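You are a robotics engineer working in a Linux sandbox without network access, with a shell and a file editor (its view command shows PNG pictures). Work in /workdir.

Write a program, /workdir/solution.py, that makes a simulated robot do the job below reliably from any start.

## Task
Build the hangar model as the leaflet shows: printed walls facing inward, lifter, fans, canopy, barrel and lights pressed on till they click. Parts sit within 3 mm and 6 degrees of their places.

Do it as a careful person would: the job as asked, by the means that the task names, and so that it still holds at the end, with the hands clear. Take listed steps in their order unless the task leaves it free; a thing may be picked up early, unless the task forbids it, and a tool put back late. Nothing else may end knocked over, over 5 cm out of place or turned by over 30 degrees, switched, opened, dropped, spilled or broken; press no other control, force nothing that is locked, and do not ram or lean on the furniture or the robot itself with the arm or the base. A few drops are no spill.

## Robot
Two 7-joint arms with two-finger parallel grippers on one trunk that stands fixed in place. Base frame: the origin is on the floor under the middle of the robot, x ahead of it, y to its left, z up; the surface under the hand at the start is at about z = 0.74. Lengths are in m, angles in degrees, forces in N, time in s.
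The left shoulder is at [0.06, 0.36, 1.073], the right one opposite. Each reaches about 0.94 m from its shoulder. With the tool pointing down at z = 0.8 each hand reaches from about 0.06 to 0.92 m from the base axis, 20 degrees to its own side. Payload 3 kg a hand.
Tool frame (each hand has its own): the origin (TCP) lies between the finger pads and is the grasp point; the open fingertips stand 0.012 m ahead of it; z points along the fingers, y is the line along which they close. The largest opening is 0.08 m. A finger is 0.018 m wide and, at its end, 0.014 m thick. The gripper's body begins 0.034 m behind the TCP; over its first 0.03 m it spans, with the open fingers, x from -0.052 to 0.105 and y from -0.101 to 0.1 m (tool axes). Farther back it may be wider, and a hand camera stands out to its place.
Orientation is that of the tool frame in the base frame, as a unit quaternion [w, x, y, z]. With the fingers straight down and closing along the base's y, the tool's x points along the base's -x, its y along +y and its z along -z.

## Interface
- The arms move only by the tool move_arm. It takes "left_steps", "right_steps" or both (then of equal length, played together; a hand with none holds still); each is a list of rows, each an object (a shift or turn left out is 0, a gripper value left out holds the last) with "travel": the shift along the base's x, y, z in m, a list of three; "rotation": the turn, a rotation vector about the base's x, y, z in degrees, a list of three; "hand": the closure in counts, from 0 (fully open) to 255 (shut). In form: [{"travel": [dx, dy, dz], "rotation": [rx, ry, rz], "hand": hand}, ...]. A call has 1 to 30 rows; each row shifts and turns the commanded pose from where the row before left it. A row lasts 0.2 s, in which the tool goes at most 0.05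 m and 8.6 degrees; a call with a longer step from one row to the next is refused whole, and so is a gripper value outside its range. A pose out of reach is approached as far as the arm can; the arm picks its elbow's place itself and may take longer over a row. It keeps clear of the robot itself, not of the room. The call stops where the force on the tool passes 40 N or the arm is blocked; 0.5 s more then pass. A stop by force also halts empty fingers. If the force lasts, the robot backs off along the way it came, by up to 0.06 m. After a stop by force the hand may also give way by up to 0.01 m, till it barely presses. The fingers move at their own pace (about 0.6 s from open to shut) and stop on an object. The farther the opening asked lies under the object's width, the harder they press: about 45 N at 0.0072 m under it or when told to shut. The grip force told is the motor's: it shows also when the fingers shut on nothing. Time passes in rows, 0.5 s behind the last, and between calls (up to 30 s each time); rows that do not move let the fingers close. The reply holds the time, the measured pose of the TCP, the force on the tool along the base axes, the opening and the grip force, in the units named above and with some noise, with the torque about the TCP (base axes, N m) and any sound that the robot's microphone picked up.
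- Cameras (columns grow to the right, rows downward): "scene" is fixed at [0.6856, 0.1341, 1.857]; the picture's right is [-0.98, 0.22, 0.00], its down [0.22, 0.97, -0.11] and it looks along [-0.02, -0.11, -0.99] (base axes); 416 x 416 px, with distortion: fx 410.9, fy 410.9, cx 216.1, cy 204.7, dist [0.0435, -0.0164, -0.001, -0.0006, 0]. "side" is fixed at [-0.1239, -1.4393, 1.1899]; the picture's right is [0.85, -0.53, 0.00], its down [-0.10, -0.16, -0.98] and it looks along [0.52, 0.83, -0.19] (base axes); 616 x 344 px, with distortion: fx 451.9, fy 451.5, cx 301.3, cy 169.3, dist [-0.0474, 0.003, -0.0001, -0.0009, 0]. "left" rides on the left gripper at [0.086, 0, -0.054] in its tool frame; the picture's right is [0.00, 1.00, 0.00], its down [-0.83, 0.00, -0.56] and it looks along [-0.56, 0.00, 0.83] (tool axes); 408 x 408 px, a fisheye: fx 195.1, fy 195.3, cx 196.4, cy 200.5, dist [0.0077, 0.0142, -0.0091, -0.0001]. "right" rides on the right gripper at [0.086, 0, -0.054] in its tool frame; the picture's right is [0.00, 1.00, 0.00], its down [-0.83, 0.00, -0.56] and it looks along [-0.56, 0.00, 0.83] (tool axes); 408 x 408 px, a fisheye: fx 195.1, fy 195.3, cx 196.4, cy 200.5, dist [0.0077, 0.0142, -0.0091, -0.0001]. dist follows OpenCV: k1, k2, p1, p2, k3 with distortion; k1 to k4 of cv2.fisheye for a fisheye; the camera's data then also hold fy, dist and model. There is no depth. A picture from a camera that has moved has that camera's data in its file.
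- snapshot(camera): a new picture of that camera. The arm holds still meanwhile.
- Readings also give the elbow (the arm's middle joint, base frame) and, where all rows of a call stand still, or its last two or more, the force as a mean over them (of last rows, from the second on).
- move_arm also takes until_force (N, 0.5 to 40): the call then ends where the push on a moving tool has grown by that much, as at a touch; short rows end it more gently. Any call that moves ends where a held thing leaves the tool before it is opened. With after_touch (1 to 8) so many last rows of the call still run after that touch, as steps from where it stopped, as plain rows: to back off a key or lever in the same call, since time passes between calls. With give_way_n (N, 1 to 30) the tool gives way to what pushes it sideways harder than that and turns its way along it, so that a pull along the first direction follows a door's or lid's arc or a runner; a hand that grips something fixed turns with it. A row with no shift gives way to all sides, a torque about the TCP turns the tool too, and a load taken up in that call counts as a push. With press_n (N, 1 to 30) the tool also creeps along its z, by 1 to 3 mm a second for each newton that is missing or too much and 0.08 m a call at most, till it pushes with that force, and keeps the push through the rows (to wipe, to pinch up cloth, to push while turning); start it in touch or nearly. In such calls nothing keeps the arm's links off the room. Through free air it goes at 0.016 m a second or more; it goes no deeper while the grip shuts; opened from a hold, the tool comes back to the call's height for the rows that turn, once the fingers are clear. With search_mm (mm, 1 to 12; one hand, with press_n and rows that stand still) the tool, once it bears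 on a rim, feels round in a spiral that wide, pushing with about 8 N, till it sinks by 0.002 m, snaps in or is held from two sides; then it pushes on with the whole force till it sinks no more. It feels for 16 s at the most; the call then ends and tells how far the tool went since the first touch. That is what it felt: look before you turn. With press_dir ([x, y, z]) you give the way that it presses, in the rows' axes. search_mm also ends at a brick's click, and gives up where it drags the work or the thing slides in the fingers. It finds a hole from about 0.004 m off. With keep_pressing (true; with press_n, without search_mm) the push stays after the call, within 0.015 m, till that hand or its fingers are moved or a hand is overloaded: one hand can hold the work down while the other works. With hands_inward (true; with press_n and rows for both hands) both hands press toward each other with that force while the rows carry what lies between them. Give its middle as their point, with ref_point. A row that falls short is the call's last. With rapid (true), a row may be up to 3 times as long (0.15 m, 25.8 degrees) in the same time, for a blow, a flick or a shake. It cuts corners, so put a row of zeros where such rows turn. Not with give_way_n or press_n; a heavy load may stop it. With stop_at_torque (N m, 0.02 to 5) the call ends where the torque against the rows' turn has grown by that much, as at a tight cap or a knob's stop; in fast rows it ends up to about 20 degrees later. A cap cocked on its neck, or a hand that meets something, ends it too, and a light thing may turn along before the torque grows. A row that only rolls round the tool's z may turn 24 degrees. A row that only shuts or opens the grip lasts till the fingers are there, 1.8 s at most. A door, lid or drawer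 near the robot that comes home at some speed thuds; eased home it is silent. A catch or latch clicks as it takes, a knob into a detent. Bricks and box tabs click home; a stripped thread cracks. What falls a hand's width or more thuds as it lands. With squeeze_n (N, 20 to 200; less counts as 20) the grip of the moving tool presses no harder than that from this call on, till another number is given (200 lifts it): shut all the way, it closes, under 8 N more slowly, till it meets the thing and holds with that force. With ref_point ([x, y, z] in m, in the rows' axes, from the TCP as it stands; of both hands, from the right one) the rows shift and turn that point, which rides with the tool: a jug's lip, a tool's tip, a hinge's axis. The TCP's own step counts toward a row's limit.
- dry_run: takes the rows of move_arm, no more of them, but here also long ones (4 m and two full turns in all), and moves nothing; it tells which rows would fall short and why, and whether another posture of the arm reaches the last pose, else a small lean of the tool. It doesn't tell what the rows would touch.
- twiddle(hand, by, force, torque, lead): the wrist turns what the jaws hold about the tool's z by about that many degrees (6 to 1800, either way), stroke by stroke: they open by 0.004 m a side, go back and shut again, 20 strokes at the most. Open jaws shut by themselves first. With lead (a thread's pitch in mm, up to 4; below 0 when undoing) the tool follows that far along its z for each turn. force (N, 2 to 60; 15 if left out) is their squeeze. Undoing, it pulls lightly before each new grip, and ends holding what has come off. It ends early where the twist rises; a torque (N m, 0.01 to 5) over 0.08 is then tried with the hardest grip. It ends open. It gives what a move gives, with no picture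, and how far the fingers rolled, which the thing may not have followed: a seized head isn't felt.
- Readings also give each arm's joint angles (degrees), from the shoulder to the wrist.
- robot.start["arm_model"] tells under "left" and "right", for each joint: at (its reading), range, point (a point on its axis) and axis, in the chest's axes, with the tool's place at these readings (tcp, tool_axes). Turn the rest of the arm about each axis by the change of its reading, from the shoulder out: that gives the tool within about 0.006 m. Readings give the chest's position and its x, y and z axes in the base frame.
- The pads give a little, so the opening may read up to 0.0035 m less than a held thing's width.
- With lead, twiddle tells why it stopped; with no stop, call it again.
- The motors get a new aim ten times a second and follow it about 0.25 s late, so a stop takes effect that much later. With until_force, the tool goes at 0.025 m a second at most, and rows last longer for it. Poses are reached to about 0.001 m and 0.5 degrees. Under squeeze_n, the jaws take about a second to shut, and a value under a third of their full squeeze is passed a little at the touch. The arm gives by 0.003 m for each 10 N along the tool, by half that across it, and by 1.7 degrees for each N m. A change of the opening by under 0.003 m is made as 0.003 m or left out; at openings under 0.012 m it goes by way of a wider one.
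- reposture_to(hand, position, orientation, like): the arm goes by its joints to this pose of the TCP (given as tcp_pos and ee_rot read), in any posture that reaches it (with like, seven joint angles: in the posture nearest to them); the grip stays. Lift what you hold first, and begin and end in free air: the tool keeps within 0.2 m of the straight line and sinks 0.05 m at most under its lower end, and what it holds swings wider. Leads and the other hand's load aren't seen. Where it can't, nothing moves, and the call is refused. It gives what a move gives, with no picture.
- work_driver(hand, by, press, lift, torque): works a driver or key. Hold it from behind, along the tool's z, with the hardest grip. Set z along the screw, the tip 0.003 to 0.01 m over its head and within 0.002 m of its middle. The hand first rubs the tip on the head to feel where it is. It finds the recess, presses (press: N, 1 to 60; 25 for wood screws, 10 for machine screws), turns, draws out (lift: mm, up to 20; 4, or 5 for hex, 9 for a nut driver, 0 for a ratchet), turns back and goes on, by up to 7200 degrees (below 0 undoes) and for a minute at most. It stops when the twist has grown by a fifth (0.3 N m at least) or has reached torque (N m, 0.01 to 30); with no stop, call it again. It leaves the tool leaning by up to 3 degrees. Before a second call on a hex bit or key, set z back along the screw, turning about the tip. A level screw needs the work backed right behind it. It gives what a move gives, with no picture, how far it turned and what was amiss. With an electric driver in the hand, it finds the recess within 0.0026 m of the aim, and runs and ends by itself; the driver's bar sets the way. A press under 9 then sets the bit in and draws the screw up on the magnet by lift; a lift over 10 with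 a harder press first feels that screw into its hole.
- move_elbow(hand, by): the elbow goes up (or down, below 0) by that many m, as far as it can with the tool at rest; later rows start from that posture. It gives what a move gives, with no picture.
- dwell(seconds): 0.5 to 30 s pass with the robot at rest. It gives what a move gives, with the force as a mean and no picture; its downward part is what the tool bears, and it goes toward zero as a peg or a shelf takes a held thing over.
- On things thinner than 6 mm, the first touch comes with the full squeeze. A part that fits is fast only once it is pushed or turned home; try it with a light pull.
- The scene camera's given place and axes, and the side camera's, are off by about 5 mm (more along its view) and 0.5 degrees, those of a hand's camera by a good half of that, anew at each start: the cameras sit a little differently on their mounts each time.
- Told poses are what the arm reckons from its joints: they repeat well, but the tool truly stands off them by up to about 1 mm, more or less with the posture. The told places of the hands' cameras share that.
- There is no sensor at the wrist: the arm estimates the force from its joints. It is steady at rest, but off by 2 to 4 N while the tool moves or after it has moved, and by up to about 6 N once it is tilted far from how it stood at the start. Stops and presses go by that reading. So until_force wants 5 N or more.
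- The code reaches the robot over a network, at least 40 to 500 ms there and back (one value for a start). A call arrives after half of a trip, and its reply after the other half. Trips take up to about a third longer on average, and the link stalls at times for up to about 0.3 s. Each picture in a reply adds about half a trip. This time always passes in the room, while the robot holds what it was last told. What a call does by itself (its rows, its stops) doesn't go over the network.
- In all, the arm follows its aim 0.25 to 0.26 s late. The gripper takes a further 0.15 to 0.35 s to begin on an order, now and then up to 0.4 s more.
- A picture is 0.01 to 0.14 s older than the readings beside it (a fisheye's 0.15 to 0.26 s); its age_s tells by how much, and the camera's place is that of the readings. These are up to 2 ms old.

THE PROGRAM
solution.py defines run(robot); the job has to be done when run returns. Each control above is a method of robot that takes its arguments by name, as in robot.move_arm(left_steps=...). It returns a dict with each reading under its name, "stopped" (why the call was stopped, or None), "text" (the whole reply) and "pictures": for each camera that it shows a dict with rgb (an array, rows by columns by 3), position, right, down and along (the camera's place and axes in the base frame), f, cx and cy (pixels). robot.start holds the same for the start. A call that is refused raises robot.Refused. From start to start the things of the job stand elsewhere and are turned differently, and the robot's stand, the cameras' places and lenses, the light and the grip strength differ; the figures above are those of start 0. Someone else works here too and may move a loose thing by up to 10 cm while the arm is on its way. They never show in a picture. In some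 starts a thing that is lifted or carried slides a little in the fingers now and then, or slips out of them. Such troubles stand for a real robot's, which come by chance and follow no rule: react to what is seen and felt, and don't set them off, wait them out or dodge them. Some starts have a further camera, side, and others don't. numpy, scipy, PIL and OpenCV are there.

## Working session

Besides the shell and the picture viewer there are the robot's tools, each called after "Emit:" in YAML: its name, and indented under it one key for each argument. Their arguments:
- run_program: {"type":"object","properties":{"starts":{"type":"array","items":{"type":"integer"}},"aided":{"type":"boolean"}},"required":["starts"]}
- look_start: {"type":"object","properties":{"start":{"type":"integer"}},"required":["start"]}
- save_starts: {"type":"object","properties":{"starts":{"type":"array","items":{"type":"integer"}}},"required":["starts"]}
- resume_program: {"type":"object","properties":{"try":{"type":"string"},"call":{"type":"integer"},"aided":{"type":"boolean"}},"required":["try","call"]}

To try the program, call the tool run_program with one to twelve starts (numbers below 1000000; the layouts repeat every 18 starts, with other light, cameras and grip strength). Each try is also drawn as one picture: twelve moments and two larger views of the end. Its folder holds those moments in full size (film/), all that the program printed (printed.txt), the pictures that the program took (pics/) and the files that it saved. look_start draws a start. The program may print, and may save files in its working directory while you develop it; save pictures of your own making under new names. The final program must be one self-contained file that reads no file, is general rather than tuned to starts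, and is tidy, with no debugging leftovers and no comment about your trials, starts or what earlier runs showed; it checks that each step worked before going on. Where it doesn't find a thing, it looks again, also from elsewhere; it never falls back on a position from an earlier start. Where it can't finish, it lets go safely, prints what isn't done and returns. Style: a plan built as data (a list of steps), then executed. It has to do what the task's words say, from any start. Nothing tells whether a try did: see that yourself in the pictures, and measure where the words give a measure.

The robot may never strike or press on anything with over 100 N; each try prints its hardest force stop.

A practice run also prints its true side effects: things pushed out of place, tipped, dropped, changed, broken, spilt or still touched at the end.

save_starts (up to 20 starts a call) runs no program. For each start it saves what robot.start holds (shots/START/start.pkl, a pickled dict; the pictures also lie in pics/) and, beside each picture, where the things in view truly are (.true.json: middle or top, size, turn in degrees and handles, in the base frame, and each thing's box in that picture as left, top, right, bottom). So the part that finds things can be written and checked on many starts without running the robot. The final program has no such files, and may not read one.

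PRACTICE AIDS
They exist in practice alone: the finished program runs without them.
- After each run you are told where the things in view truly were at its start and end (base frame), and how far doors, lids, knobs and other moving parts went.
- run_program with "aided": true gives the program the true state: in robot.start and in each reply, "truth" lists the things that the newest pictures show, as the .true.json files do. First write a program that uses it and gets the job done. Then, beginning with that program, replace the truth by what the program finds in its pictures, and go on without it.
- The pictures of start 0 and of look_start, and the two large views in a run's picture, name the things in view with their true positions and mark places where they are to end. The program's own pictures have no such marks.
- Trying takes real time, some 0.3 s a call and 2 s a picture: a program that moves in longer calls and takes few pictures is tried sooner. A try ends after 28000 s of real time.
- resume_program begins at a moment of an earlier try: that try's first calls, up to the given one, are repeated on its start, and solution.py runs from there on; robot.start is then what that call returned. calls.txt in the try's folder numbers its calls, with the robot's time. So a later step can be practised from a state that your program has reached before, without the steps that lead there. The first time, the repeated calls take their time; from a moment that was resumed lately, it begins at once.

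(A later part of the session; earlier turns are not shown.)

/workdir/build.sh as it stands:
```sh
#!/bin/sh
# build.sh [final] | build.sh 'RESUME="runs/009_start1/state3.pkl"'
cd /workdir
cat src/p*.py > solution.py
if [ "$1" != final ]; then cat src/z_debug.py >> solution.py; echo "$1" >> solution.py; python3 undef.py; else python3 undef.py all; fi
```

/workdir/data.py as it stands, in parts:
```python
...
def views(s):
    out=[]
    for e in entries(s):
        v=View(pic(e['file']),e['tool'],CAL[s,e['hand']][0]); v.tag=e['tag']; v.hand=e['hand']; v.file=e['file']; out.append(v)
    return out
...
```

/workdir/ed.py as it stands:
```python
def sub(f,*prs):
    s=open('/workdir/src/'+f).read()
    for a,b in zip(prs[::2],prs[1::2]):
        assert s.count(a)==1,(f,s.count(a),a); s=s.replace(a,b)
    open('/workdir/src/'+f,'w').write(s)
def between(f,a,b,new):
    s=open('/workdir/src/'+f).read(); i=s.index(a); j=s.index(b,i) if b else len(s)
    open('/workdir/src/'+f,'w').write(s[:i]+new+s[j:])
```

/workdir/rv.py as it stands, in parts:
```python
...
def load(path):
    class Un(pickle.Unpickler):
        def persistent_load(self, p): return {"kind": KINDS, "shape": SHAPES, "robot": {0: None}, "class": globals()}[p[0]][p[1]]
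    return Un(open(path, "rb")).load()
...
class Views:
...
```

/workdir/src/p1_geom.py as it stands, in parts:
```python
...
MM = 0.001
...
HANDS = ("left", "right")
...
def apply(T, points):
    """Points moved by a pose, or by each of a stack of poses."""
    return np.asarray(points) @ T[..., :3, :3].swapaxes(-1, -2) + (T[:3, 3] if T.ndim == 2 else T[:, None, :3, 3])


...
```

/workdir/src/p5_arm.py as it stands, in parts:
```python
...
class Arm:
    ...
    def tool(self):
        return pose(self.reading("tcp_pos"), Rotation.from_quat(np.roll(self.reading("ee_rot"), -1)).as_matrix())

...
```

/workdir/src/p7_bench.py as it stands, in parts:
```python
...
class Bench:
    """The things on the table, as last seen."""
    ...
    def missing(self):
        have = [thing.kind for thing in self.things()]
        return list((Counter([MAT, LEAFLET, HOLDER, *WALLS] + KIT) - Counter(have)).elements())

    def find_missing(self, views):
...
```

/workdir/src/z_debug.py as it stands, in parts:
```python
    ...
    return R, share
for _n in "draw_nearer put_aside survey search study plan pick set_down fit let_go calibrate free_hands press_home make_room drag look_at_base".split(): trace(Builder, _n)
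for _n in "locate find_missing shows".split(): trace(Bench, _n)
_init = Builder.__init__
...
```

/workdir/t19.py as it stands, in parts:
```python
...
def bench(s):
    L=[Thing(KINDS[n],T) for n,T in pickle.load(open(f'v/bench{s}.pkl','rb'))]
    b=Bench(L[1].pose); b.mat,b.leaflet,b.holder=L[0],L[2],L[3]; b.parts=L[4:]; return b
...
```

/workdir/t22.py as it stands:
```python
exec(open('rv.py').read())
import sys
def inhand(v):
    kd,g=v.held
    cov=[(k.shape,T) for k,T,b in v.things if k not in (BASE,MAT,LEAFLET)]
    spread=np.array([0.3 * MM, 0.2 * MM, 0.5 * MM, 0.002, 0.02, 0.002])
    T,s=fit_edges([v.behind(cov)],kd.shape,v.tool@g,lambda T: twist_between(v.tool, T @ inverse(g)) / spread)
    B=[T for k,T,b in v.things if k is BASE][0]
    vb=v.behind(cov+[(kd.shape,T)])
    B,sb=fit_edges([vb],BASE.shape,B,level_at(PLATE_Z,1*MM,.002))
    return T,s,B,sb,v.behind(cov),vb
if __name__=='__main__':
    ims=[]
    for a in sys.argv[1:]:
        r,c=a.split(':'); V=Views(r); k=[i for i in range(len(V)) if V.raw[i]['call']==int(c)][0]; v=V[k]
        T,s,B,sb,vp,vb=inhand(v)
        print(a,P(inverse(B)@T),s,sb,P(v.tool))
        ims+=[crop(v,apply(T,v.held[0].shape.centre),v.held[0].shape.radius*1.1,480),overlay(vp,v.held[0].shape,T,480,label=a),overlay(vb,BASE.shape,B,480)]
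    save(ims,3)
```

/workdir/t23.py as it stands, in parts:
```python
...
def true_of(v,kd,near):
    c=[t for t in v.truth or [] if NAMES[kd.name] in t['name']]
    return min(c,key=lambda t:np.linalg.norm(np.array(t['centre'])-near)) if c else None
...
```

```bash
cd /workdir && cat t23.py | head -30; cat > t30.py <<'E'
# survey regression on logged runs
exec(open('t28.py').read().split("if __name__=='__main__':\n for")[0])
_s=sightings
REC=[]
def sightings(kind,*a,**k):
    r=_s(kind,*a,**k); REC.extend((kind,x[0]) for x in r); return r
for pat in sys.argv[1:]:
  for d in sorted(glob.glob('runs/'+pat)):
    if not os.path.exists(d+'/views.pkl'): continue
    V=Views(os.path.basename(d)); st=sorted(glob.glob(d+'/state0_*.pkl'))
    if not st: continue
    B=load(st[0]); arms={a.hand:a for a in B.arms}; vs=[]
    for h in HANDS:
        ks=[k for k in range(len(V)) if V.raw[k]['hand']==h]
        cal=[k for k in ks if V.raw[k]['tag']=='calibrate']; sw=[k for k in ks if k>cal[-1]][:4]
        for k in cal[::2]+sw:
            v=V[k]; v.pose=v.tool@arms[h].mount; v.grey=arms[h].grey; vs.append(v)
    b=Bench(B.bench.base.pose); REC.clear(); t0=time.time(); b.find_missing(vs)
    out=[d[5:],'%.0fs'%(time.time()-t0),'miss',[k.name for k in b.missing()]]
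    for kd,s in REC:
        c=apply(s.pose,kd.shape.centre); ts=[t for t in (true_of(v,kd,c) for v in vs) if t]
        e=min([np.linalg.norm(t['centre']-c)/MM for t in ts]+[999]); used=any(p.pose is s.pose for p in b.parts)
        if (e<10)!=used or (e<10 and s.quality<1.1) or (e>10 and s.quality>0.8): out.append('\n    %s e%.0f p%.2f s%.2f %s %s'%(kd.name,e,s.paint,s.edges,P(s.pose),'USED' if used else ''))
    print(*out,flush=True)
E
(python3 t30.py '013_start1*' > v/o1.txt 2>&1 & python3 t30.py '013_start[2-9]' '009*' > v/o2.txt 2>&1; wait); cat v/o1.txt v/o2.txt
```

```text
exec(open('t22.py').read().split("if __name__")[0])
NAMES={'lifter':'lifter hull','canopy':'canopy','fan':'fan','barrel':'barrel','pillar':'pillar','rail':'rail','light':'light','window wall':'window','door wall':'door wall','pipe wall':'pipe wall'}
def true_of(v,kd,near):
    c=[t for t in v.truth or [] if NAMES[kd.name] in t['name']]
    return min(c,key=lambda t:np.linalg.norm(np.array(t['centre'])-near)) if c else None
if __name__=='__main__':
  for r in sys.argv[1:]:
    V=Views(r); res={}
    for k in range(len(V)):
        if V.raw[k]['tag']!='sight': continue
        v=V[k]; kd=v.held[0]
        T,s,B,sb,_,_=inhand(v)
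        c=apply(T,kd.shape.centre); t=true_of(v,kd,c); tb=[t for t in v.truth if 'base' in t['name']]
        if not t or not tb: continue
        c0=apply(v.tool@v.held[1],kd.shape.centre)
        eb=(B[:3,3]-tb[0]['centre'])*(1,1,0)+Z*(B[2,3]-.766)
        R=v.tool[:3,:3]
        res.setdefault(kd.name,[]).append(np.r_[(c-t['centre'])@R/MM,eb@R/MM,s])
    print(r)
    for k,a in res.items(): a=np.array(a); print('  %-8s'%k,len(a),'part',np.mean(a,0)[:3].round(1),'base',np.mean(a,0)[3:6].round(1),'diff',np.mean(a[:,:2]-a[:,3:5],0).round(1),'sh %.2f'%a[:,6].mean())
<string>:9: DeprecationWarning: Pickle, copy, and deepcopy support will be removed from itertools in Python 3.14.
013_start10 33s miss ['light'] 
    rail e94 p0.49 s0.56 (830.2 -364.4 749.8 y90.0 t0.0)  
    fan e251 p0.15 s0.49 (863.7 -438.9 750.5 y45.3 t90.0) 
013_start11 33s miss [] 
    rail e95 p0.47 s0.54 (828.3 -426.3 748.2 y135.1 t4.3)  
    canopy e60 p0.03 s0.39 (641.0 -190.9 760.0 y153.7 t90.0)  
    fan e207 p0.09 s0.52 (623.9 -198.0 760.4 y141.7 t90.0)  
    fan e1 p0.31 s0.38 (583.2 -436.2 750.0 y-48.2 t0.0) USED
013_start13 32s miss [] 
    rail e96 p0.48 s0.68 (931.5 -263.6 749.8 y90.1 t0.0)  
    canopy e70 p0.00 s0.42 (794.2 -340.0 762.8 y153.7 t90.0)  
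    fan e87 p0.09 s0.42 (803.8 -338.6 762.4 y-176.7 t180.0) 
013_start14 34s miss [] 
    rail e94 p0.41 s0.56 (830.3 -364.5 749.9 y90.0 t0.0)  
    light e259 p0.25 s0.46 (833.9 -346.1 740.0 y-15.9 t0.0)  
    fan e179 p0.09 s0.56 (532.6 -220.7 760.5 y-28.1 t90.0) 
013_start17 34s miss [] 
    rail e94 p0.45 s0.56 (830.0 -263.7 749.8 y90.2 t0.0)  
    light e81 p0.05 s0.48 (696.1 -414.1 740.0 y-47.2 t0.0) 
<string>:9: DeprecationWarning: Pickle, copy, and deepcopy support will be removed from itertools in Python 3.14.
013_start3 33s miss ['pillar'] 
    rail e95 p0.47 s0.54 (880.8 -315.5 749.8 y90.0 t0.0)  
    light e46 p-0.02 s0.50 (692.4 -370.7 758.1 y24.0 t90.0)  
    fan e1 p0.34 s0.37 (664.5 -215.5 750.0 y144.0 t0.0) USED 
    fan e93 p0.16 s0.39 (642.3 -459.2 752.4 y-36.5 t180.0) 
013_start4 33s miss ['light'] 
    rail e94 p0.47 s0.55 (830.1 -315.4 749.8 y90.0 t0.0)  
    fan e149 p0.10 s0.45 (702.6 -390.3 762.4 y-114.8 t180.0) 
013_start5 30s miss ['pillar', 'pillar'] 
    rail e94 p0.49 s0.68 (930.5 -264.5 749.8 y90.1 t0.0)  
    fan e98 p0.10 s0.44 (803.0 -339.6 762.3 y-136.5 t180.0) 
013_start8 34s miss ['fan'] 
    rail e95 p0.46 s0.56 (830.0 -265.3 749.9 y90.0 t0.0)  
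    light e138 p0.04 s0.40 (654.8 -239.2 750.0 y66.1 t0.0)  
    fan e115 p0.07 s0.41 (646.8 -237.8 760.5 y178.6 t90.0)  
    fan e2 p0.22 s0.28 (826.4 -341.4 740.0 y111.6 t0.0) 
009_start1 33s miss ['fan', 'fan'] 
    rail e96 p0.45 s0.51 (831.3 -365.0 750.1 y90.3 t0.0)  
    light e55 p-0.00 s0.41 (647.6 -234.3 758.1 y142.0 t90.0)  
    fan e62 p0.10 s0.40 (703.1 -440.5 762.4 y-51.8 t180.0)  
    fan e3 p0.13 s0.31 (707.1 -499.0 740.0 y-101.8 t0.0) 
```

```bash
cd /workdir && python3 - <<'E'
from ed import *
sub('z_debug.py','"locate find_missing shows"','"follow find_missing shows"','press_home make_room','slide_in make_room')
E
sed -i "s/r'locate (\\\\w+)/r'(?:locate|follow) (\\\\w+)/; s/v(\\\\d+)\\\\\] 0.04'/v(\\\\d+)\\\\]'/" t28.py; grep -n finditer t28.py; ./build.sh
```

```text
18:    for m in re.finditer(r'(?:locate|follow) (\w+)\((\S+) (\S+) (\S+) .*\[v(\d+) v(\d+) v(\d+)\]',open(d+'/log.txt').read()):
```

Emit:
run_program:
  starts: [18,20,21,22,28,31]
  aided: true

```text
start 18: the program ran to its end; ended at 1269 s after 565 calls; force stops 0; side effects: none; picture: runs/015_start18/film.png
truly, at the start (base frame, m): grooved pillar middle [0.69, 0.213, 0.785], turned -145.0 degrees; grooved pillar middle [0.925, 0.374, 0.751], turned 65.0 degrees; grooved pillar middle [0.564, 0.348, 0.785], turned -24.0 degrees; grooved pillar middle [0.711, 0.267, 0.785], turned -171.0 degrees; door wall panel middle [0.696, 0.335, 0.79], turned -90.0 degrees; pipe wall panel middle [0.748, 0.335, 0.79], turned -90.0 degrees; window wall panel middle [0.8, 0.335, 0.79], turned -90.0 degrees; corner rail middle [0.903, -0.28, 0.751], turned 5.0 degrees; warning light middle [0.57, 0.004, 0.76], turned -9.0 degrees; warning light middle [0.661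, -0.205, 0.76], turned -77.0 degrees; lifter hull middle [0.606, -0.129, 0.763], turned 103.0 degrees; cockpit canopy middle [0.75, -0.328, 0.757], turned 108.0 degrees; fuel barrel middle [0.717, -0.374, 0.751], turned -37.0 degrees; lift fan middle [0.609, -0.292, 0.756], turned 30.0 degrees; lift fan middle [0.604, -0.209, 0.756], turned 130.0 degrees; hangar base middle [0.713, 0.06, 0.802], turned -90.0 degrees
truly, at the end (base frame, m): grooved pillar middle [0.775, 0.155, 0.801], turned -90.0 degrees; grooved pillar middle [0.773, -0.035, 0.801], turned -1.0 degrees; grooved pillar middle [0.68, 0.156, 0.801], turned 0.0 degrees; grooved pillar middle [0.774, 0.06, 0.801], turned -92.0 degrees; door wall panel middle [0.773, 0.013, 0.8], turned -91.0 degrees; pipe wall panel middle [0.728, 0.155, 0.8], turned -1.0 degrees; window wall panel middle [0.774, 0.107, 0.8], turned -91.0 degrees; corner rail middle [0.726, 0.06, 0.841], turned -90.0 degrees; warning light middle [0.68, 0.156, 0.859], turned -11.0 degrees; warning light middle [0.773, -0.035, 0.856], turned -69.0 degrees; lifter hull middle [0.69, 0.033, 0.779], turned -91.0 degrees; cockpit canopy middle [0.689, 0.029, 0.793], turned -91.0 degrees; fuel barrel middle [0.734, 0.11, 0.781], turned -33.0 degrees; lift fan middle [0.731, 0.05, 0.778], turned -156.0 degrees; lift fan middle [0.649, 0.051, 0.778], turned 127.0 degrees; slotted wall holder middle [0.748, 0.335, 0.76], turned -90.0 degrees
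The hangar is built.
calls 565 views 170 clock 1268.7 real 1631 cpu 120

start 20: the program ran to its end; ended at 1341 s after 567 calls; force stops 0; side effects: none; picture: runs/015_start20/film.png
truly, at the start (base frame, m): grooved pillar middle [0.527, 0.341, 0.785], turned -109.0 degrees; grooved pillar middle [0.869, 0.227, 0.751], turned 104.0 degrees; grooved pillar middle [0.601, 0.276, 0.785], turned 35.0 degrees; grooved pillar middle [0.529, -0.014, 0.785], turned -136.0 degrees; door wall panel middle [0.646, 0.235, 0.79], turned -90.0 degrees; pipe wall panel middle [0.698, 0.235, 0.79], turned -90.0 degrees; window wall panel middle [0.75, 0.235, 0.79], turned -90.0 degrees; corner rail middle [0.736, -0.315, 0.755], turned -90.0 degrees; warning light middle [0.585, -0.281, 0.76], turned 62.0 degrees; warning light middle [0.515, -0.285, 0.76], turned -93.0 degrees; lifter hull middle [0.559, -0.22, 0.763], turned 89.0 degrees; cockpit canopy middle [0.552, -0.41, 0.757], turned 20.0 degrees; fuel barrel middle [0.562, -0.453, 0.756], turned -132.0 degrees; lift fan middle [0.644, -0.201, 0.756], turned -34.0 degrees; lift fan middle [0.641, -0.432, 0.756], turned 101.0 degrees; slotted wall holder middle [0.698, 0.235, 0.76], turned -90.0 degrees
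truly, at the end (base frame, m): grooved pillar middle [0.527, 0.341, 0.785], turned -109.0 degrees; grooved pillar middle [0.869, 0.227, 0.751], turned 104.0 degrees; grooved pillar middle [0.601, 0.276, 0.785], turned 35.0 degrees; grooved pillar middle [0.529, -0.014, 0.785], turned -136.0 degrees; door wall panel middle [0.646, 0.235, 0.79], turned -90.0 degrees; pipe wall panel middle [0.698, 0.235, 0.79], turned -90.0 degrees; window wall panel middle [0.75, 0.235, 0.79], turned -90.0 degrees; corner rail middle [0.736, -0.315, 0.755], turned -90.0 degrees; warning light middle [0.585, -0.281, 0.76], turned 62.0 degrees; warning light middle [0.515, -0.285, 0.76], turned -93.0 degrees; lifter hull middle [0.634, -0.075, 0.779], turned -91.0 degrees; cockpit canopy middle [0.552, -0.41, 0.757], turned 20.0 degrees; fuel barrel middle [0.679, 0.002, 0.781], turned 97.0 degrees; lift fan middle [0.593, -0.057, 0.778], turned -122.0 degrees; lift fan middle [0.675, -0.058, 0.778], turned -67.0 degrees; slotted wall holder middle [0.698, 0.235, 0.76], turned -90.0 degrees
#203 trouble: the right arm: it fell short
#242 trouble: the right arm: it fell short
#264 trouble: the base isn't where it was
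#379 trouble: the fan doesn't sit in its place
#388 trouble: the fan isn't where it was
#447 trouble: the fan isn't where it was
#506 trouble: the fan isn't where it was
#565 trouble: the fan isn't where it was
Not done: fan, canopy, base, pillar, pillar, pillar, pillar, window wall, pipe wall, door wall, rail, light, light
calls 567 views 196 clock 1340.4 real 1413 cpu 135

start 21: the program ran to its end; ended at 1234 s after 544 calls; force stops 0; side effects: none; picture: runs/015_start21/film.png
truly, at the start (base frame, m): grooved pillar middle [0.56, 0.408, 0.751], turned 155.0 degrees; grooved pillar middle [0.681, 0.424, 0.751], turned -94.0 degrees; grooved pillar middle [0.644, 0.176, 0.785], turned 149.0 degrees; grooved pillar middle [0.695, 0.309, 0.785], turned 69.0 degrees; door wall panel middle [0.696, 0.235, 0.79], turned -90.0 degrees; pipe wall panel middle [0.748, 0.235, 0.79], turned -90.0 degrees; window wall panel middle [0.8, 0.235, 0.79], turned -90.0 degrees; corner rail middle [0.786, -0.315, 0.755], turned -90.0 degrees; warning light middle [0.698, -0.331, 0.76], turned 4.0 degrees; warning light middle [0.633, -0.401, 0.76], turned -21.0 degrees; lifter hull middle [0.55, -0.25, 0.76], turned -143.0 degrees; cockpit canopy middle [0.708, -0.46, 0.75], turned 153.0 degrees; fuel barrel middle [0.643, -0.46, 0.755], turned -112.0 degrees; lift fan middle [0.664, -0.215, 0.756], turned -105.0 degrees; lift fan middle [0.685, -0.377, 0.756], turned 94.0 degrees; slotted wall holder middle [0.748, 0.235, 0.76], turned -90.0 degrees
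truly, at the end (base frame, m): grooved pillar middle [0.56, 0.409, 0.751], turned 88.0 degrees; grooved pillar middle [0.681, 0.424, 0.751], turned -94.0 degrees; grooved pillar middle [0.647, 0.072, 0.801], turned -179.0 degrees; grooved pillar middle [0.742, 0.072, 0.801], turned 0.0 degrees; door wall panel middle [0.696, 0.235, 0.79], turned -90.0 degrees; pipe wall panel middle [0.748, 0.235, 0.79], turned -90.0 degrees; window wall panel middle [0.8, 0.235, 0.79], turned -90.0 degrees; corner rail middle [0.786, -0.315, 0.755], turned -90.0 degrees; warning light middle [0.698, -0.331, 0.76], turned 4.0 degrees; warning light middle [0.633, -0.401, 0.76], turned -21.0 degrees; lifter hull middle [0.659, -0.05, 0.779], turned -90.0 degrees; cockpit canopy middle [0.659, -0.055, 0.793], turned -90.0 degrees; fuel barrel middle [0.702, 0.027, 0.781], turned -94.0 degrees; lift fan middle [0.618, -0.033, 0.777], turned -100.0 degrees; lift fan middle [0.7, -0.033, 0.777], turned -71.0 degrees; slotted wall holder middle [0.748, 0.235, 0.76], turned -90.0 degrees
#191 trouble: the right arm: it fell short
#245 trouble: the right arm: stopped in row 4 (right hand): the held thing left the tool; the commanded pose is now the measured one
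#369 trouble: the base isn't where it was
#414 trouble: the left arm: stopped in row 22 (left hand): the arm was blocked (forearm on something outside); the commanded pose is now the measured one
#415 trouble: the left arm: stopped in row 5 (left hand): the arm was blocked; the commanded pose is now the measured one
#486 trouble: the left arm: stopped in row 8 (left hand): the arm was blocked; the commanded pose is now the measured one
#494 trouble: the left arm: stopped in row 7 (left hand): the arm was blocked; the commanded pose is now the measured one
#502 trouble: the left arm: stopped in row 6 (left hand): the arm was blocked; the commanded pose is now the measured one
#510 trouble: the left arm: stopped in row 6 (left hand): the arm was blocked; the commanded pose is now the measured one
#518 trouble: the left arm: stopped in row 5 (left hand): the arm was blocked; the commanded pose is now the measured one
#526 trouble: the left arm: stopped in row 6 (left hand): the arm was blocked; the commanded pose is now the measured one
#534 trouble: the left arm: stopped in row 5 (left hand): the arm was blocked; the commanded pose is now the measured one
#542 trouble: the left arm: stopped in row 5 (left hand): the arm was blocked (forearm on something outside); the commanded pose is now the measured one
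Not done: pillar, pillar, window wall, pipe wall, door wall, rail, light, light
calls 544 views 163 clock 1234.2 real 1347 cpu 120

start 22: the program ran to its end; ended at 1299 s after 525 calls; force stops 0; side effects: pressed on wallx+ with the arm or base; picture: runs/015_start22/film.png
truly, at the start (base frame, m): grooved pillar middle [0.737, 0.311, 0.785], turned -24.0 degrees; grooved pillar middle [0.527, 0.303, 0.785], turned 144.0 degrees; grooved pillar middle [0.532, 0.081, 0.785], turned 76.0 degrees; grooved pillar middle [0.465, 0.214, 0.751], turned 116.0 degrees; door wall panel middle [0.646, 0.235, 0.79], turned -90.0 degrees; pipe wall panel middle [0.698, 0.235, 0.79], turned -90.0 degrees; window wall panel middle [0.75, 0.235, 0.79], turned -90.0 degrees; corner rail middle [0.736, -0.315, 0.755], turned -90.0 degrees; warning light middle [0.643, -0.492, 0.748], turned -178.0 degrees; warning light middle [0.583, -0.374, 0.76], turned -91.0 degrees; lifter hull middle [0.535, -0.252, 0.763], turned -132.0 degrees; cockpit canopy middle [0.627, -0.277, 0.757], turned -163.0 degrees; fuel barrel middle [0.703, -0.39, 0.765], turned -90.0 degrees; lift fan middle [0.569, -0.456, 0.75], turned -13.0 degrees; lift fan middle [0.633, -0.211, 0.756], turned 84.0 degrees; slotted wall holder middle [0.698, 0.235, 0.76], turned -90.0 degrees
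truly, at the end (base frame, m): grooved pillar middle [0.723, -0.041, 0.801], turned 0.0 degrees; grooved pillar middle [0.628, 0.054, 0.801], turned -180.0 degrees; grooved pillar middle [0.723, 0.054, 0.801], turned 90.0 degrees; grooved pillar middle [0.446, 0.168, 0.751], turned 48.0 degrees; door wall panel middle [0.646, 0.235, 0.79], turned -90.0 degrees; pipe wall panel middle [0.698, 0.235, 0.79], turned -90.0 degrees; window wall panel middle [0.75, 0.235, 0.79], turned -90.0 degrees; corner rail middle [0.736, -0.315, 0.755], turned -90.0 degrees; warning light middle [0.643, -0.492, 0.748], turned -178.0 degrees; warning light middle [0.583, -0.374, 0.76], turned -91.0 degrees; lifter hull middle [0.639, -0.068, 0.779], turned -90.0 degrees; cockpit canopy middle [0.639, -0.072, 0.793], turned -90.0 degrees; fuel barrel middle [0.683, 0.009, 0.781], turned -5.0 degrees; lift fan middle [0.598, -0.051, 0.778], turned 67.0 degrees; lift fan middle [0.68, -0.051, 0.777], turned -112.0 degrees; slotted wall holder middle [0.698, 0.235, 0.76], turned -90.0 degrees
#346 trouble: the left arm: stopped in row 21 (left hand): the arm was blocked (forearm on something outside); the commanded pose is now the measured one
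#347 trouble: the left arm: stopped in row 13 (left hand): the held thing left the tool; the commanded pose is now the measured one
#377 trouble: the left arm: stopped in row 22 (left hand): the arm was blocked (forearm on something outside); the commanded pose is now the measured one
#405 trouble: the left arm: stopped in row 23 (left hand): the arm was blocked (forearm on something outside); the commanded pose is now the measured one
#433 trouble: the left arm: stopped in row 23 (left hand): the arm was blocked; the commanded pose is now the measured one
#461 trouble: the left arm: stopped in row 23 (left hand): the arm was blocked (forearm on something outside); the commanded pose is now the measured one
#489 trouble: the left arm: stopped in row 23 (left hand): the arm was blocked (forearm on something outside); the commanded pose is now the measured one
#517 trouble: the left arm: stopped in row 23 (left hand): the arm was blocked (forearm on something outside); the commanded pose is now the measured one
Not done: pillar, window wall, pipe wall, door wall, rail, light, light
calls 525 views 160 clock 1298.8 real 1447 cpu 116

start 28: the program ran to its end; ended at 1712 s after 805 calls; force stops 0; side effects: none; picture: runs/015_start28/film.png
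truly, at the start (base frame, m): grooved pillar middle [0.588, 0.287, 0.785], turned -63.0 degrees; grooved pillar middle [0.544, -0.007, 0.785], turned -31.0 degrees; grooved pillar middle [0.53, 0.191, 0.785], turned -84.0 degrees; grooved pillar middle [0.54, -0.056, 0.785], turned -85.0 degrees; door wall panel middle [0.646, 0.185, 0.79], turned -90.0 degrees; pipe wall panel middle [0.698, 0.185, 0.79], turned -90.0 degrees; window wall panel middle [0.75, 0.185, 0.79], turned -90.0 degrees; corner rail middle [0.735, -0.365, 0.755], turned -90.0 degrees; warning light middle [0.735, -0.501, 0.748], turned -8.0 degrees; warning light middle [0.611, -0.395, 0.76], turned 171.0 degrees; lifter hull middle [0.573, -0.292, 0.763], turned -100.0 degrees; cockpit canopy middle [0.624, -0.507, 0.753], turned -90.0 degrees; fuel barrel middle [0.862, -0.441, 0.751], turned -54.0 degrees; lift fan middle [0.548, -0.196, 0.756], turned 44.0 degrees; lift fan middle [0.618, -0.45, 0.756], turned -90.0 degrees; hangar base middle [0.663, -0.09, 0.802], turned -90.0 degrees
truly, at the end (base frame, m): grooved pillar middle [0.723, 0.0, 0.801], turned -91.0 degrees; grooved pillar middle [0.722, -0.094, 0.801], turned -88.0 degrees; grooved pillar middle [0.629, 0.002, 0.801], turned -91.0 degrees; grooved pillar middle [0.72, -0.19, 0.801], turned -91.0 degrees; door wall panel middle [0.721, -0.142, 0.8], turned -91.0 degrees; pipe wall panel middle [0.676, 0.001, 0.8], turned -1.0 degrees; window wall panel middle [0.723, -0.047, 0.8], turned -91.0 degrees; corner rail middle [0.675, -0.093, 0.841], turned -91.0 degrees; warning light middle [0.735, -0.501, 0.748], turned -7.0 degrees; warning light middle [0.721, -0.189, 0.856], turned -163.0 degrees; lifter hull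 middle [0.638, -0.121, 0.779], turned -91.0 degrees; cockpit canopy middle [0.638, -0.125, 0.793], turned -91.0 degrees; fuel barrel middle [0.683, -0.044, 0.781], turned -53.0 degrees; lift fan middle [0.679, -0.104, 0.777], turned -158.0 degrees; lift fan middle [0.597, -0.102, 0.778], turned -80.0 degrees; slotted wall holder middle [0.694, 0.185, 0.76], turned -91.0 degrees
#337 trouble: the left arm: stopped in row 6 (left hand): the held thing left the tool; the commanded pose is now the measured one
#596 trouble: the door wall doesn't go home
#707 trouble: there is no way to take the light
#726 trouble: there is no way to take the light
#737 trouble: there is no way to take the light
#755 trouble: there is no way to take the light
#767 trouble: there is no way to take the light
#779 trouble: there is no way to take the light
#791 trouble: there is no way to take the light
#803 trouble: there is no way to take the light
Not done: light
calls 805 views 254 clock 1712.4 real 2391 cpu 177

start 31: the program ran to its end; ended at 1457 s after 660 calls; force stops 0; side effects: none; picture: runs/015_start31/film.png
truly, at the start (base frame, m): grooved pillar middle [0.561, 0.15, 0.751], turned -100.0 degrees; grooved pillar middle [0.739, 0.171, 0.785], turned -98.0 degrees; grooved pillar middle [0.907, 0.359, 0.785], turned 150.0 degrees; grooved pillar middle [0.675, 0.285, 0.785], turned 30.0 degrees; door wall panel middle [0.746, 0.285, 0.79], turned -90.0 degrees; pipe wall panel middle [0.798, 0.285, 0.79], turned -90.0 degrees; window wall panel middle [0.85, 0.285, 0.79], turned -90.0 degrees; corner rail middle [0.836, -0.265, 0.755], turned -90.0 degrees; warning light middle [0.751, -0.137, 0.76], turned -44.0 degrees; warning light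 middle [0.684, -0.375, 0.76], turned 107.0 degrees; lifter hull middle [0.619, -0.202, 0.763], turned 3.0 degrees; cockpit canopy middle [0.736, -0.364, 0.757], turned 1.0 degrees; fuel barrel middle [0.803, -0.34, 0.765], turned -90.0 degrees; lift fan middle [0.636, -0.03, 0.756], turned -14.0 degrees; lift fan middle [0.72, -0.314, 0.756], turned 22.0 degrees; slotted wall holder middle [0.798, 0.285, 0.76], turned -90.0 degrees
truly, at the end (base frame, m): grooved pillar middle [0.567, 0.152, 0.751], turned -100.0 degrees; grooved pillar middle [0.682, 0.121, 0.801], turned -173.0 degrees; grooved pillar middle [0.788, 0.039, 0.801], turned -173.0 degrees; grooved pillar middle [0.777, 0.133, 0.801], turned 7.0 degrees; door wall panel middle [0.746, 0.285, 0.79], turned -90.0 degrees; pipe wall panel middle [0.798, 0.285, 0.79], turned -90.0 degrees; window wall panel middle [0.85, 0.285, 0.79], turned -90.0 degrees; corner rail middle [0.836, -0.265, 0.755], turned -90.0 degrees; warning light middle [0.751, -0.137, 0.76], turned -44.0 degrees; warning light middle [0.684, -0.375, 0.76], turned 107.0 degrees; lifter hull middle [0.708, 0.001, 0.779], turned -83.0 degrees; cockpit canopy middle [0.709, -0.003, 0.793], turned -83.0 degrees; fuel barrel middle [0.743, 0.083, 0.781], turned -91.0 degrees; lift fan middle [0.666, 0.014, 0.778], turned -24.0 degrees; lift fan middle [0.747, 0.024, 0.777], turned -151.0 degrees
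#242 trouble: the pillar isn't where it was
#260 trouble: the pillar isn't where it was
#278 trouble: the pillar isn't where it was
#296 trouble: the pillar isn't where it was
#455 trouble: the left arm: stopped in row 26 (left hand): the arm was blocked; the commanded pose is now the measured one
#483 trouble: the left arm: stopped in row 22 (left hand): the arm was blocked (forearm on something outside); the commanded pose is now the measured one
#511 trouble: the left arm: stopped in row 22 (left hand): the arm was blocked (forearm on something outside); the commanded pose is now the measured one
#539 trouble: the left arm: stopped in row 26 (left hand): the arm was blocked; the commanded pose is now the measured one
#567 trouble: the left arm: stopped in row 25 (left hand): the arm was blocked (forearm on something outside); the commanded pose is now the measured one
#595 trouble: the left arm: stopped in row 22 (left hand): the arm was blocked (forearm on something outside); the commanded pose is now the measured one
#623 trouble: the left arm: stopped in row 26 (left hand): the arm was blocked; the commanded pose is now the measured one
#651 trouble: the left arm: stopped in row 25 (left hand): the arm was blocked; the commanded pose is now the measured one
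Not done: pillar, window wall, pipe wall, door wall, rail, light, light
calls 660 views 190 clock 1456.5 real 1628 cpu 127
```

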